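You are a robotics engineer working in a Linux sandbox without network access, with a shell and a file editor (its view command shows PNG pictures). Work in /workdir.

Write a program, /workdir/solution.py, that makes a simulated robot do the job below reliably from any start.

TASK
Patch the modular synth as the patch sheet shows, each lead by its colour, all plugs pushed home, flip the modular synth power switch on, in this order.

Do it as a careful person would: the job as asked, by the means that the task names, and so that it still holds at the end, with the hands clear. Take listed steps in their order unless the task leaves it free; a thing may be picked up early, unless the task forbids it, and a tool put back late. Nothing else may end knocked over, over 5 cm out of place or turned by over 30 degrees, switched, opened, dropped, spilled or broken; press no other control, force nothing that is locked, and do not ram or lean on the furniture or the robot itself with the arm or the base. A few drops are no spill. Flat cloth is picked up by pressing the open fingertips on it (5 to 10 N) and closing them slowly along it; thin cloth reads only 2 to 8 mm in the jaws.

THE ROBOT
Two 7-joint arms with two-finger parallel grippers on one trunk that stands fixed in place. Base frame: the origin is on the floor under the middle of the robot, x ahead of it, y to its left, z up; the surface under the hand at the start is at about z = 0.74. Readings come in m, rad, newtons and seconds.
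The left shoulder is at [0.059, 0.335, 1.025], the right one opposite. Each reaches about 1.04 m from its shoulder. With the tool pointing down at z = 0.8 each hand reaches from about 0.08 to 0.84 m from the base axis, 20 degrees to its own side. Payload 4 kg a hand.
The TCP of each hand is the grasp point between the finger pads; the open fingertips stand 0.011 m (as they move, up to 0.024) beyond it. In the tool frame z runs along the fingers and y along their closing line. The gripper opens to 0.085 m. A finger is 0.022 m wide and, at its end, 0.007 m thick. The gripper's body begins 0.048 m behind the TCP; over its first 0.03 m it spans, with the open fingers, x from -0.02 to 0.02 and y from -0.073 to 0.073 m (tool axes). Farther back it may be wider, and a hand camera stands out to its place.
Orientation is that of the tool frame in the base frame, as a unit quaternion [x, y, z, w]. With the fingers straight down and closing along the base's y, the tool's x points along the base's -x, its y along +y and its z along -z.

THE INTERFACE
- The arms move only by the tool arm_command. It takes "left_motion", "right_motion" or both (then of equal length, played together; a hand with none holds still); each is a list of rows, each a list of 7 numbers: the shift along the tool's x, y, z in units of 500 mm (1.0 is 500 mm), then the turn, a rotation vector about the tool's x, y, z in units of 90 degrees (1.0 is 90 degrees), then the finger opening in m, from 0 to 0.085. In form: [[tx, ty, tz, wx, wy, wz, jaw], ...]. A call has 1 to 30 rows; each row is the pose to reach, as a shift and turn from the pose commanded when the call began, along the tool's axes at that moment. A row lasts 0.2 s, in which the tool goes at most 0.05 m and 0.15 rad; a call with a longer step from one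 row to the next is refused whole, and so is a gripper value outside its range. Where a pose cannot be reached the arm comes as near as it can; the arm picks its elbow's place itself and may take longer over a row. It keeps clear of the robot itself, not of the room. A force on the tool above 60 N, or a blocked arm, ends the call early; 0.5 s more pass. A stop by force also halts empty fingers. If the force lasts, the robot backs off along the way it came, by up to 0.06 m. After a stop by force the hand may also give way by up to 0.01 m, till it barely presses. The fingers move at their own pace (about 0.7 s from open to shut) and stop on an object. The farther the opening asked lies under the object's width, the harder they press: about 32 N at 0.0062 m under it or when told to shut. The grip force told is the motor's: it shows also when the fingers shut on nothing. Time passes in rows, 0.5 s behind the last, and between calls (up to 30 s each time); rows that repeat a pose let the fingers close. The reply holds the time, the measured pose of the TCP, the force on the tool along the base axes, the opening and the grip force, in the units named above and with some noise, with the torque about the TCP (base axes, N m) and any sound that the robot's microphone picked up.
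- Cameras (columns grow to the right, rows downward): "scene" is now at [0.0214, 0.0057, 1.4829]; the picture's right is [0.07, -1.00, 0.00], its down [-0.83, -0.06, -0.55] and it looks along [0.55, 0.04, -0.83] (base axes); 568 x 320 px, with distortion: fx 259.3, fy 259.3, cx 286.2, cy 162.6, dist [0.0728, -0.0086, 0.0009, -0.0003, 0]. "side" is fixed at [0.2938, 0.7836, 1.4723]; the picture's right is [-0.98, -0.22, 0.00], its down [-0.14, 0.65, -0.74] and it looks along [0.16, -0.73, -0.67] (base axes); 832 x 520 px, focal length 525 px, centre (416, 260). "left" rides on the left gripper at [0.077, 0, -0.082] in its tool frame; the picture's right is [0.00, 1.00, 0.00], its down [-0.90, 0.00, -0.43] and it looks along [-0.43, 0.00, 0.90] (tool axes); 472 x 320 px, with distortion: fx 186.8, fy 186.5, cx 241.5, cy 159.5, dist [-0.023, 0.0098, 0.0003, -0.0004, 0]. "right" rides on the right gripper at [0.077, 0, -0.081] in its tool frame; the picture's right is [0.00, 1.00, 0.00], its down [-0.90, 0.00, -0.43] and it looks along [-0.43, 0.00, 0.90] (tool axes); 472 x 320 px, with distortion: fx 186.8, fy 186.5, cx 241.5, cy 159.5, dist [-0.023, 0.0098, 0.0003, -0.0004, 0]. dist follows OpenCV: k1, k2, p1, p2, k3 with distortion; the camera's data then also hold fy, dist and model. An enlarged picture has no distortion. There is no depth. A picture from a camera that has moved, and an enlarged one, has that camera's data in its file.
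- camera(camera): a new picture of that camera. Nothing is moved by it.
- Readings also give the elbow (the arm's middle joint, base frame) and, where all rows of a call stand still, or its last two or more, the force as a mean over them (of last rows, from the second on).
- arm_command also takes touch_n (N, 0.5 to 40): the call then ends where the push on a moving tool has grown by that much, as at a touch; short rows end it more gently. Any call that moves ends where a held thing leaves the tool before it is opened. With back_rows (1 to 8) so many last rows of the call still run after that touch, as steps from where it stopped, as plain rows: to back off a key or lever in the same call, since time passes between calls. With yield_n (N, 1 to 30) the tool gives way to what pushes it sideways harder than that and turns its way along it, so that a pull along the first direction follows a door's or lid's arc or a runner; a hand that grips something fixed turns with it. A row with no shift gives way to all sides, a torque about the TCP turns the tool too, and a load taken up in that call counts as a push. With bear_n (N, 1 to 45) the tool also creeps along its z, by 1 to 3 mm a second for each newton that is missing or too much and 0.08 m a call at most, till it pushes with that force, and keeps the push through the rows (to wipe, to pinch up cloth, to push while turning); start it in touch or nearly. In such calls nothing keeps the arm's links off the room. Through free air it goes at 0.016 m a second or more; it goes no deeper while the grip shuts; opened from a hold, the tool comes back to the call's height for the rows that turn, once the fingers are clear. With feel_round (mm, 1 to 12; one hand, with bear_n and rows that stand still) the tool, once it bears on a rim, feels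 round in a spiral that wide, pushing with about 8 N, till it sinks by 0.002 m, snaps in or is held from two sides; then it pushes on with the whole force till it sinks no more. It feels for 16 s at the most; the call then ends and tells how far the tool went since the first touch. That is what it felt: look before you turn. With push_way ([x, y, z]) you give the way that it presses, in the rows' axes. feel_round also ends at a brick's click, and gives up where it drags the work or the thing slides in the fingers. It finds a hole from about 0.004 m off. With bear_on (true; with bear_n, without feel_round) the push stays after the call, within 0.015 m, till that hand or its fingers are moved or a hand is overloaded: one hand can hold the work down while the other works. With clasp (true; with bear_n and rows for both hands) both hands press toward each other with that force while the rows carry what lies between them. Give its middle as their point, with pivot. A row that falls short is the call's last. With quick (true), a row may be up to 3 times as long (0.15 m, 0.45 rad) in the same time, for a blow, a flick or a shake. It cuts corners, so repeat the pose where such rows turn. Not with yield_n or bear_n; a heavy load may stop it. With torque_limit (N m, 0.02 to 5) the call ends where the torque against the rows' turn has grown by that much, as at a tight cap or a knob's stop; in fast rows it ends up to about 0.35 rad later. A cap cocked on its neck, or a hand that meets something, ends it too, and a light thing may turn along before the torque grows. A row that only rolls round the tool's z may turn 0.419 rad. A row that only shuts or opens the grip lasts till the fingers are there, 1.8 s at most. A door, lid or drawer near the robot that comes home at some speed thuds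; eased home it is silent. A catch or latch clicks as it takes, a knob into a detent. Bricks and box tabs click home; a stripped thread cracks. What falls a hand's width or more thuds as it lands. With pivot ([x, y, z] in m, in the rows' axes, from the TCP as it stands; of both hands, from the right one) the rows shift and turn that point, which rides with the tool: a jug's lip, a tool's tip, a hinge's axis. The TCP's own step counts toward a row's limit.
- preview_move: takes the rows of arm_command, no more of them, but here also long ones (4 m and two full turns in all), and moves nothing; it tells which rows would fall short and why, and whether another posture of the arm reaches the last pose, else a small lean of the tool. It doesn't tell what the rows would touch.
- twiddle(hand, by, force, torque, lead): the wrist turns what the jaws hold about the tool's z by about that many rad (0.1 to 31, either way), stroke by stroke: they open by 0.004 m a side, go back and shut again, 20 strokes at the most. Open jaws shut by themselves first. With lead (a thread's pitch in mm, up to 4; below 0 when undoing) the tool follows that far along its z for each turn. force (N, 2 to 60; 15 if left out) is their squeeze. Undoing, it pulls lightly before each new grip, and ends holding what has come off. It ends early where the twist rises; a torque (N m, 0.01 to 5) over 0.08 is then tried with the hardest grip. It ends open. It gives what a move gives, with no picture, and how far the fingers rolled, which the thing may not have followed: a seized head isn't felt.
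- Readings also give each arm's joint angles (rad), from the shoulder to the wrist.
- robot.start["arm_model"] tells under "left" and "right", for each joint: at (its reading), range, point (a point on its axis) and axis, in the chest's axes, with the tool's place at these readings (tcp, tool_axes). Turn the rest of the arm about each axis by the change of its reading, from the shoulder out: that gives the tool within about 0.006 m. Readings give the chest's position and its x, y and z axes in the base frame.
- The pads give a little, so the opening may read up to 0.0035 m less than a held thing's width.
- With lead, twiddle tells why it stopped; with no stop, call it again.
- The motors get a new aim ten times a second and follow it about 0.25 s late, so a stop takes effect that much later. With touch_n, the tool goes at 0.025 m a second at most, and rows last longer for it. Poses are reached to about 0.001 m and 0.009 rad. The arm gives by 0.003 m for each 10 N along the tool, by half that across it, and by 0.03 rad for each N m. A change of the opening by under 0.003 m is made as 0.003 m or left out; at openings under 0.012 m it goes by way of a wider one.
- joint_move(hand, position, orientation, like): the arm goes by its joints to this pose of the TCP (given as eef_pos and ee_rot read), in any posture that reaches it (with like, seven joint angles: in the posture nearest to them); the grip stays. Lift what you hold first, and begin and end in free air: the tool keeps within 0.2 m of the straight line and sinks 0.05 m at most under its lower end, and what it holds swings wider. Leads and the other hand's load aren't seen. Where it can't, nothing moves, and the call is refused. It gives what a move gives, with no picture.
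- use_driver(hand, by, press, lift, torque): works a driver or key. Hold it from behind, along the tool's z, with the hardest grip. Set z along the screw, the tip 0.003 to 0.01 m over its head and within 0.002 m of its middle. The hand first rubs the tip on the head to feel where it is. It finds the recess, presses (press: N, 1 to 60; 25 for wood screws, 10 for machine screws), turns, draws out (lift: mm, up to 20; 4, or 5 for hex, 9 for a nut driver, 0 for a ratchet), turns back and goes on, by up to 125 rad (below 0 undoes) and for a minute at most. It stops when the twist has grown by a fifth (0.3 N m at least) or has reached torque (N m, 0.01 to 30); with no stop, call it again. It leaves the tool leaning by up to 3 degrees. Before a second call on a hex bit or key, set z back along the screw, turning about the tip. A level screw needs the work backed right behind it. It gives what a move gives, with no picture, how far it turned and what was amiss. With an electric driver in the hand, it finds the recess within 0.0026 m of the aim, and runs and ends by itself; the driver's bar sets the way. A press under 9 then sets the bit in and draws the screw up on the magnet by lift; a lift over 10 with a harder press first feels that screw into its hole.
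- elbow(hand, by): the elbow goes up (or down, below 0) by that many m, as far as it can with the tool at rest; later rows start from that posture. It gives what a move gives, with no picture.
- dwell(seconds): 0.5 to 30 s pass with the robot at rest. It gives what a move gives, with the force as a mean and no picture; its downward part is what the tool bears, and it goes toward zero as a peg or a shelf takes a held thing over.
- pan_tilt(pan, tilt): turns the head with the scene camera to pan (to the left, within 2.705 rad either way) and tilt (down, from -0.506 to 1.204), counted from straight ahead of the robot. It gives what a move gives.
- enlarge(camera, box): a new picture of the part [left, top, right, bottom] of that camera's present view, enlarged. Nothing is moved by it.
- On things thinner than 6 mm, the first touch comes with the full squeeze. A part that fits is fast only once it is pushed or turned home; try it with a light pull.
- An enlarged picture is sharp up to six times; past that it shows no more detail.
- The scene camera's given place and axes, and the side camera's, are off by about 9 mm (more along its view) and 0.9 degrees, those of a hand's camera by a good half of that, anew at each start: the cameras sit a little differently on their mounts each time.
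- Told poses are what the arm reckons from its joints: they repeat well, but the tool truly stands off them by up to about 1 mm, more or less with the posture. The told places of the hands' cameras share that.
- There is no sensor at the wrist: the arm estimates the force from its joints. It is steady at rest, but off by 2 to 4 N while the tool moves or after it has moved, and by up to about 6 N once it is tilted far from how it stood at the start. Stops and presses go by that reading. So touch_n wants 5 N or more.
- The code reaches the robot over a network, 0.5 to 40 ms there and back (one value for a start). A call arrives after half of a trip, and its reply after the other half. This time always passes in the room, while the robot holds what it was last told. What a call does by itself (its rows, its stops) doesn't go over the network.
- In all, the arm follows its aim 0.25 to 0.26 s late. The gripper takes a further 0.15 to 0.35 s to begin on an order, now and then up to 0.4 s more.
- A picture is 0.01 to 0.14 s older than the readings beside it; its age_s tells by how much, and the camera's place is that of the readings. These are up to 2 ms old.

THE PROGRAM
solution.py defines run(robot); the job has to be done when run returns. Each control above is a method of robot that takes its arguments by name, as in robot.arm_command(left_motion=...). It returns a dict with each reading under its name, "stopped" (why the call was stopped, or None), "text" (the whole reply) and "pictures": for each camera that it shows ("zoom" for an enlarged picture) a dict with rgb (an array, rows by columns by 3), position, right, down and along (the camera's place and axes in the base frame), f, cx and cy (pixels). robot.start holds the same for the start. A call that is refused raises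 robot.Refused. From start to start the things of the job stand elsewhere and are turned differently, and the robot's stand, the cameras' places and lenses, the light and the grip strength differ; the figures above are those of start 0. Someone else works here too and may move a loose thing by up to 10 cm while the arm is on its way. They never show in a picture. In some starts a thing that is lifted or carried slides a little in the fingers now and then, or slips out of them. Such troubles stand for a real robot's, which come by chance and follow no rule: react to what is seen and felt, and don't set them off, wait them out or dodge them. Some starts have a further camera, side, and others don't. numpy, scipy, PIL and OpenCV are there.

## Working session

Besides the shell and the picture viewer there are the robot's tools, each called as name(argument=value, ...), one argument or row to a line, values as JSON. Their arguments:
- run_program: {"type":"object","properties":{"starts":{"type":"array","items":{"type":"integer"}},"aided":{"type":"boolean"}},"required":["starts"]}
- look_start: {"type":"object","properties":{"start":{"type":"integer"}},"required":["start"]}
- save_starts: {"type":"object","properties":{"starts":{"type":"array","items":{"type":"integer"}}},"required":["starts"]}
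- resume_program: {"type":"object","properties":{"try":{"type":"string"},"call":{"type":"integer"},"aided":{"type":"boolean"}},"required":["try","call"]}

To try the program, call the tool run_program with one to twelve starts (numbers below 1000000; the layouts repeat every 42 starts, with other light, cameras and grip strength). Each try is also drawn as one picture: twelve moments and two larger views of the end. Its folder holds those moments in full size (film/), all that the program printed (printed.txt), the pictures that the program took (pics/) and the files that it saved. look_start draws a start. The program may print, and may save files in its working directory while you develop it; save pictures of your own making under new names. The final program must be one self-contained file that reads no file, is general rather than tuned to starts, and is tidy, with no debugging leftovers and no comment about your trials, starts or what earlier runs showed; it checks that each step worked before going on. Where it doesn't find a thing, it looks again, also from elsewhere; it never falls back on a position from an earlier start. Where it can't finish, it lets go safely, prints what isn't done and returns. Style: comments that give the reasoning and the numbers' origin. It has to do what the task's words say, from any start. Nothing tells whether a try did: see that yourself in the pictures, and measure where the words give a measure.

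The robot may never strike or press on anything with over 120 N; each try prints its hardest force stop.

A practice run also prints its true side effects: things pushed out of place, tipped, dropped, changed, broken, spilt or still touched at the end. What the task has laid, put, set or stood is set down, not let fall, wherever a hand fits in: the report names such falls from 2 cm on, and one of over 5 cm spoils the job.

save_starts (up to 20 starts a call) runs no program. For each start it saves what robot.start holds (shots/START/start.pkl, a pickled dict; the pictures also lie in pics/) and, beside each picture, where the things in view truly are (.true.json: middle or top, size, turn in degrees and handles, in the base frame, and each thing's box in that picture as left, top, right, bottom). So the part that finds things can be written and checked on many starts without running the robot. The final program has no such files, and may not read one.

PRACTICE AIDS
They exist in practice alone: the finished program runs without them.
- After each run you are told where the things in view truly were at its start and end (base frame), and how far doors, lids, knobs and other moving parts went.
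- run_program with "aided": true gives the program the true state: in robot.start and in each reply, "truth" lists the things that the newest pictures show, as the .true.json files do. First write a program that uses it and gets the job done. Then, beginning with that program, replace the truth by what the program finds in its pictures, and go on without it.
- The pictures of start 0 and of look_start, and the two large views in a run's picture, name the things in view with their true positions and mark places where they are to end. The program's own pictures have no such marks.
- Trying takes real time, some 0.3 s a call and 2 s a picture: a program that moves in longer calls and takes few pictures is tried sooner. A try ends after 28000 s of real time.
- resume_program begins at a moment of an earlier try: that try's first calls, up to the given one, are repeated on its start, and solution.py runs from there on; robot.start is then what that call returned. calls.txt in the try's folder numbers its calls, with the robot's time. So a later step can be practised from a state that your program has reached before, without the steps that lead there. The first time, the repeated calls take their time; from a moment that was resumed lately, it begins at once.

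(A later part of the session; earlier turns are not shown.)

```bash
cd /workdir; cat src/70_eyes.py src/72_survey.py src/75_grips.py src/78_sight.py
```

```text
# ---------------------------------------------------------------- looking

class Eyes:
    """The three cameras that every start has, with what has been learnt of their errors."""

    def __init__(self, job):
        self.job = job
        self.mounts = {name: np.zeros(6) for name in ("scene", "left", "right")}
        self.whites = {name: (200, 200, 200) for name in self.mounts}
        self.lenses = {name: View(job.robot.start["pictures"][name], name, np.zeros(6)) for name in self.mounts}
        self.on_tool = {name: Pose((self.lenses[name].p - hand.pose.p) @ hand.pose.R, hand.pose.R.T @ self.lenses[name].R)
                        for name, hand in job.hands.items()}

    def view(self, picture, camera):
        return View(picture, camera, self.mounts[camera], self.whites[camera])

    def look(self, camera):
        self.lenses[camera] = self.view(self.job.call("camera", camera=camera)["pictures"][camera], camera)
        return self.lenses[camera]

    def lens(self, camera, pose=None):
        """The camera's geometry (no new picture) with its hand at the pose, or as it stands."""
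        lens = copy.copy(self.lenses[camera])
        if camera in self.on_tool:
            pose, seat = pose or self.job.hands[camera].pose, self.on_tool[camera]
            lens.told = Pose(pose.p + pose.R @ seat.p, pose.R @ seat.R)
        lens.remount(self.mounts[camera])
        return lens

    def zoom(self, camera, points):
        """An enlarged picture that takes in the points, at most six times, as no more detail comes beyond that."""
        lens = self.lens(camera)
        pixels = np.clip(lens.project(points), 0, lens.size)
        half = np.clip((np.ptp(pixels, axis=0) / 2 / lens.size).max(), 1 / 12, 0.5) * lens.size
        middle = np.clip((pixels.max(0) + pixels.min(0)) / 2, half, lens.size - half)
        box = np.round(np.r_[middle - half, middle + half]).astype(int).tolist()
        return self.view(self.job.call("enlarge", camera=camera, box=box)["pictures"]["zoom"], camera)

    def zooms(self, points):
        """Enlarged pictures from all cameras that look at the middle of the points."""
        return [self.zoom(camera, points) for camera in self.mounts if self.lens(camera).shows(points.mean(0), 10)]

    def behind_arm(self, view, point):
        sight = np.linspace(view.p, point, 40)[None]
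        return any(apart(sight, np.zeros(40), *hand.outline())[0] < 0 for hand in self.job.hands.values())

    def facing(self, hand, target, axes, distance):
        """The tool's pose, with these axes, from which its camera looks straight at the target."""
        seat = self.on_tool[hand.name]
        return Pose(target - axes @ (seat.p + distance * seat.R[:, 2]), axes)

    def turn_head(self, target):
        towards = target - self.lenses["scene"].p
        self.job.call("pan_tilt", pan=float(np.arctan2(towards[1], towards[0])),
                      tilt=float(np.arctan2(-towards[2], norm(towards[:2]))))
        return self.look("scene")

    def learn_whites(self, views, panel):
        points = panel.place([[(c * PITCH + u, v, 0) for u in (-0.022, 0.022) for v in np.linspace(-0.07, 0.07, 15)]
                              for c in (-2, 0, 2)])
        for camera in {view.camera for view in views}:
            colours = [view.sample(points)[view.shows(points, 2)] for view in views if view.camera == camera]
            self.whites[camera] = np.median(np.concatenate(colours), 0)


# ---------------------------------------------------------------- the survey

class Survey:
    """Finds the synth and the sheet and keeps track of them, calibrates the cameras and reads the sheet."""

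    def __init__(self, job):
        self.job, self.eyes, self.room = job, job.eyes, job.room

    def zoom_on(self, camera, panel):
        return self.eyes.zoom(camera, panel.place(lattice(np.zeros(3), (0.17, 0.1, 0), 0.01)))

    def find_synth(self):
        """Roughly, with the head's camera; if it is not in sight, the head looks round the table."""
        panel = find_panel(self.eyes.look("scene"))
        for y in (0, 0.35, -0.35):
            panel = panel or find_panel(self.eyes.turn_head(np.array([0.55, y, TABLE_Z])))
        if not panel:
            raise Trouble("the synth is not to be seen")
        self.room.panel = panel
        # Aimed a little behind the panel, the head has the leads and the sheet in view too.
        self.room.sheet = find_sheet(self.eyes.turn_head(panel.place([0.05, 0.06, 0])), self.room)

    def calibrate(self):
        """The cameras sit some 6 mm and half a degree off their told places, and a jack forgives under 2 mm.
        Views of the panel from differently turned hands tell each camera's error from the panel's own place."""
        views = []
        for hand in self.job.hands.values():
            taken = 0
            for u, heading, tilt, distance in ((0.0, -10, -15, 0.26), (-0.08, 45, -5, 0.23), (-0.05, -60, 15, 0.21),
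                                               (-0.06, -90, 30, 0.21), (0.0, -35, -10, 0.22), (-0.05, 20, 15, 0.22)):
                axes = attitude(np.radians(heading) * hand.side, np.radians(tilt))
                try:
                    hand.fly_to([self.eyes.facing(hand, self.room.panel.place([u * hand.side, 0, 0]), axes, distance)])
                except Trouble:
                    continue
                views.append(self.eyes.look(hand.name))
                if len(views) == 1:
                    self.room.panel = find_panel(views[0], self.room.panel) or self.room.panel
                taken += 1
                if taken == 4:
                    break
            self.job.park(hand)
            if taken < 2:
                raise Trouble(f"the {hand.name} hand cannot look at the panel")
        hands = {name: np.zeros(6) for name in self.job.hands}
        panel, mounts, agreed = fit_panel(views, self.room.panel, hands, (0.018, 0.012, 0.008, 0.004, 0.002))
        # The head's camera may be 30 mm off at the panel: begin from where it sees the stripes itself.
        scene = self.zoom_on("scene", self.room.panel)
        offset = panel.origin - (find_panel(self.eyes.lenses["scene"], panel) or panel).origin
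        _, head, head_agreed = fit_panel([scene], panel, {"scene": np.r_[offset @ scene.R, 0, 0, 0]}, (0.02, 0.008, 0.004, 0.002), 1e-5)
        log("calibrated", panel.origin, panel.yaw, agreed, head_agreed, {k: v * 1e3 for k, v in {**mounts, **head}.items()})
        if min(agreed, head_agreed) < 0.6:
            raise Trouble("the cameras could not be calibrated")
        self.room.panel = panel
        self.eyes.mounts.update(mounts, **head)
        self.eyes.learn_whites(views + [scene], panel)

    def refit(self, views, panel):
        """Take the panel to be where the views show it, within 10 mm of the given one, if they show it well enough."""
        height = self.room.panel.origin[2]
        panel, _, agreed = fit_panel(views, Panel((*panel.origin[:2], height), panel.yaw), {}, (0.01, 0.005, 0.002), 0.005, lift_play=1e-4)
        log("synth", [v.camera for v in views], (panel.origin - self.room.panel.origin) * 1e3, panel.yaw - self.room.panel.yaw, agreed)
        if agreed > 0.3:    # leads, fingers and their shadows hide up to half of the rims
            self.room.panel = panel
        return agreed > 0.3

    def follow_synth(self):
        """The synth stands loose: 7 N sideways slide it, and someone may move it."""
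        if not self.refit([self.zoom_on("scene", self.room.panel)], self.room.panel):
            for camera in self.eyes.mounts:
                panel = find_panel(self.eyes.look(camera))
                if panel and self.refit([self.zoom_on(camera, panel)], panel):
                    break

    def follow_sheet(self):
        """Its stand is loose too. A place that is further off than someone would move it is a false find."""
        view = self.eyes.look("scene")
        sheet = fit_sheet(view, find_sheet(view, self.room))
        log("sheet", (sheet[0] - self.room.sheet[0]) * 1e3, sheet[1][0] @ self.room.sheet[1][0])
        if 0.015 < norm(sheet[0] - self.room.sheet[0]) < 0.15:
            self.room.sheet = sheet

    def register(self):
        """The hand cameras' errors as the arms now stand, found on the panel itself, so that the arms' own
        errors of about 1 mm drop out."""
        panel = self.room.panel
        views = [self.eyes.look(name) for name in self.job.hands if self.eyes.lens(name).shows(panel.place(plate_rims()[0])).mean() > 0.3]
        if not views or not self.refit(views, panel):
            raise Trouble("the synth is not where it was")
        mounts = dict(self.eyes.mounts)
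        for view in views:
            _, fitted, agreed = fit_panel([view], self.room.panel, {view.camera: mounts[view.camera]}, (0.004, 0.002), 1e-6, 0.002)
            log("registered", view.camera, (fitted[view.camera] - mounts[view.camera]) * 1e3, agreed)
            mounts.update(fitted if agreed > 0.3 else {})
        return mounts

    def read_patch(self):
        """With the head's camera, and failing that with a hand's from near by."""
        for hand in (None, None, *self.job.hands.values()):
            self.room.sheet = find_sheet(self.eyes.look("scene"), self.room)
            foot, axes = self.room.sheet
            if hand:
                tool = attitude(np.arctan2(-axes[2, 1], -axes[2, 0]), np.radians(25))
                hand.fly_to([self.eyes.facing(hand, foot + 0.14 * axes[1], tool, d) for d in (0.36, 0.32, 0.4)])
            view = self.eyes.zoom(hand.name if hand else "scene", foot + on_sheet([-0.08, 1.08], [[-0.08], [1.08]]).reshape(-1, 3) @ axes)
            sheet = fit_sheet(view, self.room.sheet)
            patch = read_sheet(view, sheet)
            if hand:
                self.job.park(hand)
            if patch:
                self.room.sheet = sheet
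                return patch
        raise Trouble("the patch sheet could not be read")

    def lamp_lit(self):
        """The power lamp (4 mm) outshines the white plates when it is lit; unlit it is as dark as its plate."""
        panel = self.room.panel
        spots = panel.place(lattice(np.array([*LAMP, 0.002]), (0.006, 0.006, 0), 0.0005)).reshape(25, 25, 3)
        views = self.eyes.zooms(spots.reshape(-1, 3))
        shine = [cv2.erode(view.sample(spots)[..., 1], np.ones((5, 5), np.uint8)).max() / min(view.white[1], 235) for view in views]
        log("LAMP", [v.camera for v in views], shine)
        return max(shine, default=0) > 1.05


# ---------------------------------------------------------------- grips

PAD = 0.011                     # half a finger's width
GRIP_ANGLE = np.radians(40)     # between tool and plug: with less the palm meets the cable, with more the camera the panel
JAW_NARROW = 0.022              # leaves 5 mm each side of a plug, and room for its neighbours
EMPTY = 0.0012                  # the opening reads less than this only on nothing; the 4 mm cable reads 2.5 mm


def grip_of(angle, depth, flipped=False, bare=0.008):
    """A plug in tool axes, at that angle to the fingers, its pin on the camera's side unless flipped. The pads
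    reach past its axis by depth and leave so much of the body bare, to stay off the panel when it is home."""
    side, tip = -1 if flipped else 1, fingertip(2 * PLUG_RADIUS)
    sin, cos = np.sin(angle), np.cos(angle)
    axis, ahead = np.array([side * sin, 0, cos]), np.array([-side * cos, 0, sin])
    return Plug((tip * cos + PAD * sin + bare) * axis + (tip * sin + PAD * cos - depth) * ahead, axis)


# For a plug that hangs or stands free: deeper would hide its outline from the other hand's camera.
FREE_GRIP = grip_of(GRIP_ANGLE, 0.009)
# The pads' lowest corners close round the cable's sleeve just behind the body and push on its shoulder.
SHOULDER_GRIP = grip_of(GRIP_ANGLE, 2 * PAD * np.cos(GRIP_ANGLE), bare=BODY + 0.001)


def pose_for(plug, grip, ahead, skew=0.0):
    """The tool's pose in which the grip is that plug, with the fingers coming at it along ahead.
    With skew they stand turned about that way, and will swing a loose plug into line as they close."""
    if skew:
        axis = rotation(skew * ahead) @ plug.axis
        plug = Plug(plug.at(-0.02) + 0.02 * axis, axis)     # the pads' corner comes 20 mm behind the foot
    axes = frame(plug.axis, ahead) @ frame(grip.axis, UP).T
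    return Pose(plug.foot - axes @ grip.foot, axes)


def hand_room(room, poses, gap, skip=None):
    """Least room round the hand alone at each of the poses."""
    return room.clearance(*hand_outline(np.array([p.p for p in poses]), np.array([p.R for p in poses]), gap), skip=skip)


def in_turns(hands, courses):
    """Shares two hands' courses out in turns, so that they keep apart and the lead between them stays slack.
    Gives [(hand, postures)] with the fewest turns, or None."""
    (middles_a, radii_a), (middles_b, radii_b) = (arm_outline(h.chain, q, h.gap) for h, q in zip(hands, courses))
    room = np.array([apart(middles_b, radii_b, middles, radii_a) for middles in middles_a])
    ends = []
    for hand, q in zip(hands, courses):
        p, rot = hand.chain.forward(q)[:2]
        ends.append(p + rot @ hand.held.at(-BODY))
    span = ends[0][:, None] - ends[1]
    # A level span needs 70 mm of the cable for its two bends, a hanging one has only one bend.
    slack = np.maximum(CABLE - 0.07 + 0.15 * abs(span[..., 2]), norm(span[0, 0]) + 0.002) - norm(span)
    fine = (room > min(0.012, room[0, 0] - 0.002)) & (slack > 0)
    ways, queue = {(0, 0): []}, [(0, 0)]
    for here in queue:
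        for k in (0, 1):
            there = list(here)
            while there[k] + 1 < fine.shape[k]:
                there[k] += 1
                if not fine[tuple(there)]:
                    break
                if tuple(there) not in ways:
                    ways[tuple(there)] = ways[here] + [(hands[k], courses[k][here[k]:there[k] + 1])]
                    queue.append(tuple(there))
    return ways.get((fine.shape[0] - 1, fine.shape[1] - 1))


# ---------------------------------------------------------------- seeing one lead

class Sight:
    """Finds the plugs of one colour: lying, dangling, in the fingers and in a jack."""

    def __init__(self, job, colour):
        self.job, self.eyes, self.room, self.colour = job, job.eyes, job.room, colour

    def lying(self, view, near, half, axes, count=1):
        """Plugs at the height of near and with the slope of the axes, which is what lets one camera do: (score, plug)."""
        def on_its_level(plug):
            return [(plug.at(-BODY / 2)[2] - near[2]) / 0.0003, (plug.axis[2] - axes[0, 2]) / 0.02]

        found = seek_plugs([view], self.colour, lattice(near, (*half, 0), 0.0025), axes, count)
        return [(score, fit_plug([view], self.colour, plug, on_its_level)[0]) for score, plug in found]

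    def in_space(self, views, near, half, step, axes, count=1):
        """Plugs anywhere in a box on which two of the views agree: (score, plug)."""
        found = []
        for score, plug in seek_plugs(views, self.colour, lattice(near, half, step), axes, count) if len(views) > 1 else []:
            if score > 0.55:
                plug, agree, unsure = fit_plug(views, self.colour, plug)
                log("in_air", score, plug.foot, plug.axis, agree, PINS, unsure * 1e3)
                shot(views, plug)  #DEV
                found += [(score, plug)] * (sorted(agree)[-2] >= 8)
        return found

    def crowding(self, view, plug):
        """The share of the table beside the plug, where the fingers come down, that other leads take up."""
        beside = np.r_[-20:-7:2, 8:21:2][:, None] * 0.001 * np.cross(plug.axis, UP)
        spots = plug.at(np.linspace(-BODY, 0, 12)[:, None, None]) + beside
        return sum(view.sample(spots, view.mask(colour)).mean() for colour in COLOURS if colour != self.colour)

    def on_table(self, camera, places):
        """Plugs flat on the table round these places (u, v), as (score, crowding, plug)."""
        found = []
        for u, v in places:
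            near = self.room.panel.place([u, v, PLUG_RADIUS - PANEL_HEIGHT])
            view = self.eyes.zoom(camera, lattice(near, (0.12, 0.2, 0), 0.04))
            found += [(score, self.crowding(view, plug), plug) for score, plug in self.lying(view, near, (0.17, 0.24), flat_axes(), 3)
                      if score > 0.85 and not self.eyes.behind_arm(view, plug.foot)]    # the gripper has bluish glints
        return found

    def over_synth(self):
        """Plugs that have come down on the synth or on other leads, from the head and both parked hands."""
        found = []
        for u in (-0.17, 0.05, 0.27):
            near, half = self.room.panel.place([u, 0.02, 0.025]), (0.19, 0.125, 0.085)
            views = self.eyes.zooms(lattice(near, (0.15, 0.1, 0.05), 0.05))
            found += [(score, 0, plug) for score, plug in self.in_space(views, near, half, 0.004, axes_round(UP, 180), 3)]
        return found

    def find_loose(self):
        """The lead's plugs as (crowding, plug). After a trouble it may lie anywhere, so it is sought more widely."""
        for hand in self.job.hands.values():
            self.job.park(hand)
        self.job.survey.follow_synth()
        self.job.survey.follow_sheet()
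        found = self.on_table("scene", itertools.product((-0.28, 0.05, 0.38), (-0.13, 0.15)))
        if self.job.troubles or not found:
            # The head takes a raised plug for one further off on the table.
            head = self.eyes.lens("scene")
            raised = [item for item in self.over_synth() if item[2].at(-BODY / 2)[2] > self.room.table + 0.009]
            found = raised + [item for item in found if all(norm(head.project(item[2].foot) - head.project(plug.foot)) > 6
                                                            for _, _, plug in raised)]
        for hand in self.job.hands.values():
            if not found:
                u = 0.05 - 0.3 * hand.side
                target = self.room.panel.place([u, 0.02, -PANEL_HEIGHT])
                hand.fly_to([self.eyes.facing(hand, target, attitude(0, np.radians(tilt)), 0.45) for tilt in (-10, 5, -25)])
                found = self.on_table(hand.name, [(u, -0.13), (u, 0.15)])
        plugs = []
        for _, crowding, plug in sorted(found, key=lambda item: -item[0]):
            if all(norm(plug.at(-BODY / 2) - other.at(-BODY / 2)) > 0.05 for _, other in plugs):
                plugs.append((crowding, plug))
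        log("loose", [(round(float(s), 2), round(float(c), 2), p.foot) for s, c, p in found])
        if not plugs:
            raise Trouble("the lead is not to be seen")
        return plugs[:2]

    def look_again(self, hand, plug):
        """The lying plug, as the hand's own camera sees it."""
        axes = turns(UP, np.radians(np.arange(-15, 16, 5))) @ plug.axis
        found = self.lying(self.eyes.zoom(hand.name, plug.surroundings(0.05)), plug.at(-BODY / 2), (0.025, 0.025), axes)
        log("lying", [(float(s), p.foot - plug.foot, p.axis) for s, p in found])
        if not found or found[0][0] < 0.7:
            raise Trouble("the plug is not where it was")
        return found[0][1]

    def dangling(self, cameras, near, half, step):
        """The hanging plug, if it is in that box. The cable's curl may hold it far from upright."""
        box = lattice(near, np.add(half, 0.03), 0.01)
        views = [self.eyes.zoom(camera, box) for camera in cameras if self.eyes.lens(camera).shows(near, 10)]
        found = self.in_space(views, near, half, step, axes_round(-UP, 65))
        return found[0][1] if found else None

    def settled(self, cameras, plug):
        """The dangling plug, once two looks find it in the same place."""
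        near, plug = plug.at(-BODY / 2), None
        for _ in range(6):
            before, plug = plug, self.dangling(cameras, near, (0.03,) * 3, 0.003)
            if plug and before and norm(plug.foot - before.foot) < 0.0025:
                return plug
            self.job.call("dwell", seconds=0.6 if plug and not before else 2.0)
        raise Trouble("the dangling plug is not to be seen at rest")

    def in_hand(self, hand, cameras, mounts):
        """Measure the held plug. It lies in the plane between the pads, but may have slid or turned in it."""
        hand.check_hold()
        pose, was = hand.pose, hand.held
        around = was.to_room(pose).surroundings(0.03)
        views = [self.eyes.zoom(camera, around) for camera in cameras if self.eyes.lens(camera).shows(around.mean(0), 10)]
        for view in views:
            view.remount(mounts[view.camera])
            aside = (view.p - pose.p) @ pose.R[:, 1]
            if abs(aside) > 0.015:      # the nearer finger hides part of it; 2 mm are added for the arm's error
                finger = itertools.product((-0.013, 0.013), np.sign(aside) * np.array([PLUG_RADIUS, 0.013]), (-0.04, 0.027))
                view.hide(pose.p + np.array(list(finger)) @ pose.R.T)
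        middles = pose.p + lattice(np.array([0, 0, 0.022]), (0.026, 0.002, 0.026), 0.002) @ pose.R.T
        found = seek_plugs(views, self.colour, middles, flat_axes(6)[:, [0, 2, 1]] @ pose.R.T, like=was.to_room(pose))

        def between_pads(plug):
            # What the views cannot tell (one camera alone sees no depth) stays as it was.
            grip = plug.to_tool(pose)
            return [grip.at(-BODY / 2)[1] / 0.0015, grip.axis[1] / 0.02, *(grip.foot - was.foot) / 0.003, *(grip.axis - was.axis) / 0.1]

        if found:
            plug, agree, unsure = fit_plug(views, self.colour, found[0][1], between_pads)
            grip = plug.to_tool(pose)
            log("in_hand", hand.name, found[0][0], grip.foot * 1e3, np.degrees(np.arctan2(grip.axis[0], grip.axis[2])), grip.axis[1], agree, PINS, unsure * 1e3, hand.gap)
            shot(views, plug)  #DEV
            if max(agree) >= 16:
                hand.held = grip
        return hand.held.to_room(pose)

    def check_grip(self, hand):
        self.in_hand(hand, (hand.name, "scene"), self.eyes.mounts)

    def standing(self, views, jack):
        """How high this lead's plug stands in the jack; None if no view shows it there."""
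        mouth = self.room.panel.jack(jack)
        middles = lattice(mouth + (BODY / 2 + 0.005) * UP, (0.001, 0.001, 0.007), 0.001)
        seen = [(*found, view) for view in views for found in seek_plugs([view], self.colour, middles, -UP[None])]
        seen = sorted((item for item in seen if item[0] > 0.6), key=lambda item: -item[0])
        if not seen:
            return log("standing", jack, None)
        plug, agree, unsure = fit_plug([view for _, _, view in seen], self.colour, seen[0][1],
                                       lambda plug: [*(plug.foot - mouth)[:2] / 0.0007, *plug.axis[:2] / 0.02])
        log("standing", jack, (plug.foot - mouth) * 1e3, [(v.camera, round(float(s), 2), round(float(p.foot[2] - mouth[2]) * 1e3)) for s, p, v in seen], agree)
        return plug.foot[2] - mouth[2]
```

```bash
cd /workdir; cat src/80_lead.py
```

```text
# ---------------------------------------------------------------- one lead

HOVER = PIN + 0.016     # height of a plug's foot over the jack before it is lined up; its grip may be 12 mm out
HANG = 0.4              # of the held plug over the panel, so that the other one dangles above the plugged leads
Pick = namedtuple("Pick", "cost poses hand plug grip ahead skew jaw way_up")


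class Lead:
    """Brings one lead into its two jacks. One hand lifts it by a plug, the other catches the plug that then
    dangles, and each plugs its end in: a plug let go over the panel would land where no hand can take it."""

    def __init__(self, job, colour, jacks):
        self.job, self.eyes, self.room, self.colour = job, job.eyes, job.room, colour
        self.jacks = dict(zip(job.hands.values(), sorted(jacks)))   # the left hand serves the left jack
        self.sight = Sight(job, colour)
        self.mounts = self.eyes.mounts

    def heading(self, hand, degrees):
        """A level direction, so many degrees from straight onto the panel, coming from the hand's own side."""
        return level(self.room.panel.yaw - hand.side * np.radians(degrees))

    def jack(self, hand):
        return self.room.panel.jack(self.jacks[hand])

    def close_on(self, hand, grip):
        """The body is 11 mm across its flats and 12 mm across its corners; more means another lead's cable too."""
        hand.grip(0)
        log("gap", hand.gap, hand.read("finger_force"))
        if not 0.0095 < hand.gap < 0.0135:
            raise Trouble("the fingers missed the plug")
        hand.held = grip

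    # -- taking it up

    def hang_poses(self, hand, grip, degrees, start, farthest=0.6):
        """Up from start till the lead hangs free, then across to over its jacks, as far as the arms reach at that
        height. The tool leans 30 degrees, so the cable leaves the plug towards the other hand and hangs there."""
        ahead, lean = self.heading(hand, degrees), np.arccos(grip.axis[2]) - np.radians(30)
        over = np.mean([self.jack(each) for each in self.jacks], 0) - 0.06 * ahead
        poses = []
        for (x, y, _), limit in ((start, farthest), (over, 0.53)):
            foot = np.array([np.clip(x, 0.36, limit), np.clip(y, -0.45, 0.45), self.room.panel.origin[2] + HANG])
            plug = Plug(foot, -np.cos(lean) * UP - np.sin(lean) * ahead)
            poses.append(pose_for(plug, grip, np.cos(lean) * ahead - np.sin(lean) * UP))
        return poses

    def hangs(self, hand, grip, start, and_insert):
        """Options (cost, poses) to hold the lead up; with and_insert they go on to the jack."""
        onward = self.insertions(hand, grip)[:2] if and_insert else [(0, [])]
        return [(cost + abs(degrees - 55) / 30 + 8 * (0.67 - farthest), self.hang_poses(hand, grip, degrees, start, farthest) + poses)
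                for degrees in (55, 75, 35, 15) for farthest in (0.67, 0.6, 0.53) if farthest == 0.67 or farthest < start[0]
                for cost, poses, *_ in onward]

    def pinned_at(self, plugs):
        """Where the lead runs under the sheet's stand, or so near that it may; else None. It lies within 25 mm
        of the line between its plugs, and within 60 mm of one plug's own line."""
        foot, axes = self.room.sheet
        far_end, wave = (plugs[1].foot, 0.025) if len(plugs) == 2 else (plugs[0].at(-CABLE - 2 * BODY), 0.06)
        line = np.linspace(plugs[0].foot, far_end, 30) - foot
        along = line @ axes[0]
        outside = np.maximum(abs(along) - SHEET[0] / 2, line @ unit(axes[2] * [1, 1, 0]))
        return foot + np.clip(along[outside.argmin()], -SHEET[0] / 2, SHEET[0] / 2) * axes[0] if outside.min() < wave else None

    def ways_up(self, plug, pinned):
        """Options (cost, shifts) from the grip to where the lead can be lifted. The stand is so light that a lead
        would tip it over, so one that is pinned is first drawn out low, best away from the stand's corner."""
        if pinned is None:
            return [(0, [0.06 * UP])]
        foot, (along, _, facing) = self.room.sheet
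        aside, front = along * np.sign((plug.foot - pinned) @ along), unit(facing * [1, 1, 0])
        length = min(norm(plug.foot - pinned) + 0.09, CABLE + 2 * (BODY + PIN))
        return [(6 * (aside @ (pinned - foot) < 0) + 2 * abs(angle - 0.8) + 20 * height,
                 [0.02 * UP, (pinned - plug.foot + length * (np.cos(angle) * front + np.sin(angle) * aside)) * [1, 1, 0] + height * UP])
                for angle, height in itertools.product((0.8, 0.35, 1.15), (0.02, 0.06, 0.1))]

    def pick_options(self, hand, plug, crowding, pinned, awkward):
        """The grip that also inserts is best. Next to the case only steeper ones fit, at the price of a second catch.
        Awkward ones stand askew, which reaches further, or come at a raised plug from the side."""
        raised = plug.at(-BODY / 2)[2] > self.room.table + 0.009
        down = frame(plug.axis, -UP)[:, 0]
        ways = [(0, down, 0)]
        if awkward:
            ways += [(2 + 5 * abs(skew), down, skew) for skew in (-0.55, -0.3, 0.3, 0.55)]
            ways += [(abs(roll), turns(plug.axis, roll) @ down, 0) for roll in np.radians(np.r_[-150:0:30, 30:181:30]) if raised]
        options = []
        for (degrees, flipped), (cost, ahead, skew) in itertools.product(((40, 0), (65, 0), (90, 0), (90, 1), (65, 1)), ways):
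            grip, jaw = grip_of(np.radians(degrees), PLUG_RADIUS - 0.001, flipped), JAW_NARROW + 0.022 * abs(skew)
            pose = shifted(pose_for(plug, grip, ahead, skew), 0.005 * raised * UP)      # fingertips may touch the panel
            room = hand_room(self.room, [pose], jaw)[0]
            come = [shifted(pose, -0.09 * ahead), pose]
            if room < 0.002 or pose.R[2, 2] > -0.3 or not hand.plan(come, alone_from=0):
                continue
            cost += flipped + 100 * max(0, 0.012 - room) + 4 * max(0, -hand.side * plug.foot[1]) + 25 * crowding
            lifts = (way for way in sorted(self.ways_up(plug, pinned), key=lambda way: way[0])
                     if hand.plan([pose] + [shifted(pose, by) for by in way[1]], alone_from=0))
            for (lift_cost, shifts), and_insert in itertools.product(itertools.islice(lifts, 1), {degrees == 40, False}):
                poses = come + [shifted(pose, by) for by in shifts]
                options += [Pick(cost + lift_cost + more + 5 * (not and_insert), poses + onward, hand, plug, grip, ahead, skew, jaw, shifts)
                            for more, onward in self.hangs(hand, grip, plug.foot + shifts[-1], and_insert)]
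        return options

    def choose_pick(self):
        """(first posture, Pick). Awkward ways are looked into only where the plain ones come dear or have failed."""
        found = self.sight.find_loose()
        pinned = self.pinned_at([plug for _, plug in found])
        for awkward in (self.job.troubles > 1, True):
            plans = [hand.best_plan([option for crowding, plug in found for option in self.pick_options(hand, plug, crowding, pinned, awkward)],
                                    alone_from=0) for hand in self.jacks]
            cost, postures, option = min(filter(None, plans), key=lambda plan: plan[0], default=(np.inf, None, None))
            if awkward or cost < 15:
                break
        if not option:
            raise Trouble("no hand can get at the lead")
        log("pick", option[2].name, cost, option[3], "skew", option[6], "pinned", pinned is not None, option[8][-1], option[4].axis)
        return postures[0], Pick(*option)

    def pick(self):
        posture, (_, _, hand, plug, grip, ahead, skew, jaw, way_up) = self.choose_pick()
        self.job.park(hand.other)
        hand.grip(jaw)
        hand.fly(posture)
        for height in (0.03, 0.012):
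            plug = self.sight.look_again(hand, plug)
            pose = pose_for(plug, grip, ahead, skew)
            hand.slide(shifted(pose, -height * ahead))
        hand.nudge(0.017 * ahead, touch_n=5)
        log("touch", hand.pose.p - pose.p, bool(self.job.reading["stopped"]), hand.force)
        hand.nudge(-0.0015 * ahead)     # closing, the fingertips move forward by about 1 mm
        self.close_on(hand, grip)
        hand.nudge(way_up[0], step=0.015)
        for by in way_up[1:]:
            drag = hand.plan([shifted(pose, by)], from_here=True)
            hand.trace(drag[1]) if drag else hand.slide(shifted(pose, by))

    def hang(self, hand):
        start = hand.held.to_room(hand.pose).foot
        rise = [shifted(hand.pose, 0.1 * UP)] if abs(self.room.panel.local(start)[1]) < 0.1 and start[2] < self.room.table + 0.15 else []
        for and_insert in (True, False):
            planned = hand.best_plan([(cost, rise + poses) for cost, poses in self.hangs(hand, hand.held, start, and_insert)],
                                     2, from_here=True, alone_from=len(rise) + 3)
            if planned:
                return hand.trace(planned[1][:steps_through([hand.pose] + planned[2][1])[1][len(rise) + 2] + 1])
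        raise Trouble("the lead cannot be held up")

    def catch(self, hand):
        holder = hand.other
        self.job.call("dwell", seconds=3.5)     # the swing dies in about 5 s
        self.sight.check_grip(holder)
        near = holder.held.to_room(holder.pose).at(-BODY) + 0.055 * unit(holder.pose.R[:, 2] * [1, 1, 0]) - 0.26 * UP
        plug = self.sight.dangling(["scene", holder.name, hand.name], near, (0.09, 0.09, 0.06), 0.004)
        if not plug:
            raise Trouble("the dangling plug is not to be seen")
        log("dangles", plug.at(-BODY / 2) - near)
        # If the holder's own grip is no good for the jack, this hand will have to hold the lead up in its turn.
        onward = self.insertions(hand, FREE_GRIP)[:4] if self.can_insert(holder) else self.hangs(hand, FREE_GRIP, plug.foot, True)
        options = []
        for degrees, (cost, poses, *_) in itertools.product((75, 55, 95, 30), onward + [(10, [])]):
            ahead = self.heading(hand, degrees)
            pose = pose_for(plug, FREE_GRIP, ahead)
            options.append((cost + abs(degrees - 75) / 30, [shifted(pose, -0.07 * pose.R[:, 2]), pose, *poses], ahead))
        planned = hand.best_plan(options, alone_from=2)
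        if not planned:
            raise Trouble("the dangling plug cannot be reached")
        ahead = planned[2][2]
        log("catch", hand.name, planned[0], ahead)
        self.room.dangling = plug.at(PIN)
        try:
            hand.fly(planned[1][0])
        finally:
            self.room.dangling = None
        hand.grip(0.036)
        pose = pose_for(self.sight.settled(["scene", hand.name], plug), FREE_GRIP, ahead)
        hand.slide(shifted(pose, -0.04 * pose.R[:, 2]))
        hand.slide(pose, step=0.015)
        self.close_on(hand, FREE_GRIP)

    def let_dangle(self, hand):
        """The hands trade heights, and this one lets its plug go where it will hang, to catch it anew."""
        holder = hand.other
        start = holder.held.to_room(holder.pose).foot
        for and_insert in (True, False):
            for _, poses in self.job.ranked(self.hangs(holder, holder.held, start, and_insert))[:8]:
                if not holder.plan(poses, from_here=True, alone_from=0):
                    continue
                rise = holder.plan(poses[:2], from_here=True, alone_from=0)[1]
                for aside, drop in ((0.1, 0.17), (0.14, 0.13), (0.16, 0.08)):
                    low = poses[1].p - aside * self.heading(hand, 90) + 0.03 * self.heading(hand, 0) - drop * UP
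                    step_back = shifted(hand.pose, -0.06 * self.heading(hand, 90))
                    sink = hand.plan([step_back, Pose(low, hand.pose.R)], from_here=True, alone_from=0)
                    if sink and self.move_in_turns((holder, hand), (rise, sink[1])):
                        log("let dangle", hand.name, aside)
                        return self.let_go(hand, 0.05)
        raise Trouble("the hands cannot trade heights")

    def move_in_turns(self, hands, courses):
        turns = in_turns(hands, courses)
        for hand, postures in turns or []:
            hand.trace(postures)
        return bool(turns)

    def let_go(self, hand, jaw=JAW_NARROW):
        hand.held = None
        hand.grip(jaw)
        hand.nudge(-0.07 * hand.aim.R[:, 2], step=0.02)

    # -- bringing it to the jacks

    def stances(self, hand, grip, height):
        """(cost, pose, heading) with a plug so held at that height over the hand's jack, the clearest first."""
        jack, stances = self.jacks[hand], []
        others = [self.room.panel.jack(other) for other in self.room.plugged if other != jack]
        for degrees in range(-30, 121, 15):
            ahead = self.heading(hand, degrees)
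            pose = pose_for(Plug(self.jack(hand) + height * UP, -UP), grip, ahead)
            if hand_room(self.room, [pose], 2 * PLUG_RADIUS, jack)[0] < 0.002 or not len(hand.chain.postures(pose)):
                continue
            # A plugged lead stands up from its plug for some 90 mm before it bends over.
            middles, radii = hand_outline(pose.p[None], pose.R[None], JAW_NARROW)
            cables = [(post_distance(middles, other, 0.11, 0.003) - radii).min() for other in others]
            stances.append((abs(degrees - 60) / 45 + sum(60 * max(0, 0.025 - room) for room in cables), pose, ahead))
        return sorted(stances, key=lambda stance: stance[0])

    def insertions(self, hand, grip):
        """Options (cost, poses, heading) to bring the held plug down over its jack, and in till it stands by itself."""
        if not 15 < np.degrees(np.arctan2(grip.axis[0], grip.axis[2])) < 55:
            return []
        return [(cost, [shifted(pose, 0.14 * UP - 0.02 * ahead), shifted(pose, (HOVER - 0.006) * UP), pose], ahead)
                for cost, pose, ahead in self.stances(hand, grip, 0.006)]

    def can_insert(self, hand):
        """Not if the plug has slid so far that the pads have only its pin or cable."""
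        return hand.gap > 0.009 and bool(hand.best_plan(self.insertions(hand, hand.held), 1, from_here=True, alone_from=0))

    def watch_posts(self, hand, worker_ahead):
        """Options (cost, poses) for the hand to look across the other's work, low, from in front of the case."""
        panel = self.room.panel
        jack = self.jack(hand.other)
        target, u = jack + 0.02 * UP, panel.local(jack)[0]
        options = []
        for aside, v, w, degrees in itertools.product((0.1, 0.13, 0.16), (-0.105, -0.135), (0.09, 0.125), (90, 70)):
            ahead = self.heading(hand, degrees)
            pose = Pose(panel.place([u - hand.side * aside, v, w]), attitude(np.arctan2(ahead[1], ahead[0]), GRIP_ANGLE))
            lens = self.eyes.lens(hand.name, pose)
            sight, line = unit((target - lens.p) * [1, 1, 0]), np.linspace(lens.p, target, 40)
            hidden = sum(post_distance(line, panel.jack(other), 0.06, 0.007).min() < 0.004 for other in self.room.plugged)
            # Its own fingers hide what lies straight ahead, and two lines of sight tell most at right angles.
            cost = (3 * hidden + 3 * (sight @ ahead > np.cos(np.radians(13))) + 4 * (sight @ worker_ahead) ** 2
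                    + 10 * norm(target - lens.p) + 10 * w)
            if len(hand.chain.postures(pose)):
                options.append((cost, [shifted(pose, (0.19 - w) * UP), pose]))
        return options

    def bring_both(self):
        """One plug to over its jack, the other hand to where it can watch. Gives the first hand."""
        for hand in sorted(self.jacks, key=lambda hand: self.jacks[hand][1]):
            for cost, poses, ahead in self.job.ranked(self.insertions(hand, hand.held))[:5]:
                if not hand.plan(poses, from_here=True, alone_from=0):
                    continue
                course = hand.plan(poses[:2], from_here=True, alone_from=0)[1]
                for _, post in self.job.ranked(self.watch_posts(hand.other, ahead))[:12]:
                    watch = hand.other.plan(post, from_here=True, alone_from=0)
                    if watch and self.move_in_turns((hand, hand.other), (course, watch[1])):
                        log("bring", hand.name, cost, ahead, self.room.panel.local(post[-1].p))
                        return hand
        raise Trouble("the hands cannot bring the lead to its jacks")

    def bring_second(self, hand):
        _, _, (_, poses, ahead) = hand.best_plan(self.insertions(hand, hand.held), from_here=True, alone_from=0)
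        course = hand.plan(poses[:2], from_here=True, alone_from=0)[1]
        watcher, outlines = hand.other, arm_outline(hand.chain, course, hand.gap)

        def makes_way(post):
            middles, radii = hand_outline(post.p[None], post.R[None], JAW_NARROW)
            return apart(*outlines, middles[0], radii).min() > 0.012

        posts = [(cost, post[1:]) for cost, post in self.watch_posts(watcher, ahead) if makes_way(post[1])]
        watch = watcher.best_plan(posts, from_here=True)
        log("second", hand.name, ahead, watch and self.room.panel.local(watch[2][1][-1].p))
        if watch:
            watcher.trace(watch[1])
        if not watch or hand.room_round(course).min() < 0:
            self.job.withdraw(watcher)
            self.job.park(watcher)
        hand.trace(course)

    # -- plugging it in

    def measure(self, hand):
        """The held plug as both hands' cameras show it, counted from its jack."""
        plug = self.sight.in_hand(hand, self.job.hands, self.mounts)
        return Plug(plug.foot - self.jack(hand), plug.axis)

    def line_up(self, hand):
        """The pin upright and 5 mm over the jack. A jack takes a pin that is 1.8 mm off, and a last correction
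        of under 3 mm comes true to well within that."""
        for _ in range(4):
            plug = self.measure(hand)
            log("align", plug.at(PIN) * 1e3, plug.axis)
            hand.correct(pose_for(Plug(self.jack(hand) + (PIN + 0.005) * UP, -UP), hand.held, hand.pose.R[:, 2]))
            if norm(plug.at(PIN)[:2]) + BODY * norm(plug.axis[:2]) < 0.003:
                return

    def entered(self, hand):
        """The height of the plug's foot if its pin is 3 mm or more down the hole, not on the nut or tipped over; else None."""
        plug = self.measure(hand)
        log("height", plug.foot * 1e3, plug.axis)
        return plug.foot[2] if plug.foot[2] < PIN - 0.003 and norm(plug.foot[:2]) < 0.004 and norm(plug.axis[:2]) < 0.14 else None

    def insert(self, hand):
        """The jack's spring is heard to snap behind the pin's tip when the plug is home."""
        jack, snaps = self.jacks[hand], self.job.heard["snap"]
        self.mounts = self.job.survey.register()
        self.line_up(hand)
        hand.nudge(-0.011 * UP, touch_n=7)      # the first 6 mm of the jack take about 3 N
        height = self.entered(hand)
        if height is None:
            hand.slide(hand.aim, rest=4, bear_n=12, feel_round=5, push_way=(-UP @ hand.aim.R).tolist())
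            log("felt", self.job.reading["stopped"])
            height = self.entered(hand)
        home = self.job.heard["snap"] > snaps
        if height is None and not home:
            hand.nudge(0.02 * UP)
            raise Trouble("the pin does not find the jack")
        self.room.plugged[jack] = self.colour
        # From about 21 N the plug slides in the pads, and the hand sinks further than it: keep that off the panel.
        spare = hand_room(self.room, [hand.pose], hand.gap, jack)[0] - 0.001
        if home or hand.drive(-UP, min(height + 0.004, spare), 26, "snap"):
            self.job.home.add(jack)
        self.let_go(hand)

    def reach_for(self, hand, grip, height):
        """The open fingers round the plug that stands in the hand's jack."""
        options = []
        for cost, pose, _ in self.stances(hand, grip, height):
            back = shifted(pose, -0.07 * pose.R[:, 2])
            options.append((cost + 2 * norm(turn_of(hand.pose.R.T @ pose.R)), [shifted(back, 0.11 * UP), back, pose]))
        planned = hand.best_plan([(cost, poses[1:]) for cost, poses in options if norm(poses[1].p - hand.pose.p) < 0.08],
                                 1, from_here=True, skip=self.jacks[hand])
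        hand.grip(JAW_NARROW)
        if planned:
            hand.slide(planned[2][1][0])
        else:
            self.job.withdraw(hand)
            planned = hand.best_plan(options, skip=self.jacks[hand])
            if not planned:
                raise Trouble("the plug in the jack cannot be reached")
            hand.fly(planned[1][0])
            hand.trace(planned[1][:steps_through(planned[2][1])[1][1] + 1])
        hand.slide(planned[2][1][-1], step=0.015)

    def height(self, hand):
        """Of the plug that stands in the hand's jack; None if it is not there."""
        views = self.eyes.zooms(Plug(self.jack(hand), -UP).surroundings(0.04))
        for view in views:
            view.remount(self.mounts[view.camera])
        return self.sight.standing(views, self.jacks[hand])

    def press_home(self, hand):
        """Where friction alone would not carry the push, the pads bear on the plug's shoulder. No plug takes over 45 N."""
        jack = self.jacks[hand]
        if hand.held is not None:
            self.let_go(hand)
        height = self.height(hand)
        if height is None:
            del self.room.plugged[jack]
            return
        self.reach_for(hand, SHOULDER_GRIP, max(height, 0) + 0.002)     # a measured height may be 2 mm short
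        hand.grip(0)
        log("shoulder", hand.gap)
        snapped = hand.gap > EMPTY and hand.drive(-UP, max(height, 0) + 0.009, 48, "snap")
        self.let_go(hand)
        if not snapped:
            height = self.height(hand)
            if height is None or height > 0.002:
                raise Trouble("the plug does not go home")
        self.job.home.add(jack)

    def unplug(self, hand):
        """The other plug is lost or badly held: begin anew from this one, whose place is known."""
        jack = self.jacks[hand]
        self.reach_for(hand, FREE_GRIP, 0)
        self.close_on(hand, FREE_GRIP)
        if not hand.drive(UP, 0.012, 40, "pop"):
            self.let_go(hand)
            raise Trouble("the plug does not come out")
        self.job.pulled += 1
        self.job.home.remove(jack)
        del self.room.plugged[jack]
        hand.nudge(0.03 * UP, step=0.01)

    def lay_down(self):
        """Giving up: a lead that is in the air is laid along the front of the synth, not let fall."""
        holding = sorted((hand for hand in self.jacks if hand.held is not None), key=lambda hand: hand.pose.p[2])
        for hand in holding:
            if hand is holding[-1] and not any(jack in self.room.plugged for jack in self.jacks.values()):
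                self.job.park(hand.other)
                options = []
                for aside, degrees in itertools.product((0.25, 0.15, 0.32), (90, 60, 120, -90)):
                    foot = self.room.panel.place([0.05 - hand.side * aside, -0.14, 0.012 - PANEL_HEIGHT])
                    pose = pose_for(Plug(foot, -self.heading(hand, degrees)), hand.held, -UP)
                    options.append((len(options), [shifted(pose, 0.25 * UP), pose]))
                planned = hand.best_plan(options, 1, from_here=True)
                if planned:
                    hand.trace(planned[1])
            self.let_go(hand)
            self.job.withdraw(hand)

    # -- the whole

    def step(self):
        holding = [hand for hand in self.jacks if hand.held is not None]
        to_go = [hand for hand, jack in self.jacks.items() if jack not in self.room.plugged]
        proud = [hand for hand, jack in self.jacks.items() if hand not in to_go and jack not in self.job.home]
        if proud:
            self.press_home(proud[0])
        elif len(to_go) == 1:
            hand = to_go[0]
            if hand.held is None or not self.can_insert(hand):
                return self.unplug(hand.other)
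            self.bring_second(hand)
            checkpoint(self.job, "insert2")  #DEV
            self.insert(hand)
        elif not holding:
            self.pick()
        elif len(holding) == 1:
            self.hang(holding[0])
            checkpoint(self.job, "hung")  #DEV
            self.catch(holding[0].other)
        else:
            for hand in holding:
                self.sight.check_grip(hand)
                if not self.can_insert(hand):
                    return self.let_dangle(hand)
            self.job.survey.follow_synth()
            first = self.bring_both()
            checkpoint(self.job, "insert1")  #DEV
            self.insert(first)

    def patch(self):
        """Each step goes by what the hands hold and what is plugged, so after a trouble it just goes on from there."""
        self.job.troubles = 0
        for _ in range(40):     # a lead takes four steps if all goes well
            if self.job.home.issuperset(self.jacks.values()) or self.job.troubles > TRIES:
                break
            checkpoint(self.job, self.colour)  #DEV
            if not self.job.attempt(self.step):
                self.job.troubles += 1
                self.job.attempt(self.job.collect_hands)
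        self.job.attempt(self.lay_down)
        for hand in self.jacks:
            self.job.attempt(self.job.withdraw, hand)
```

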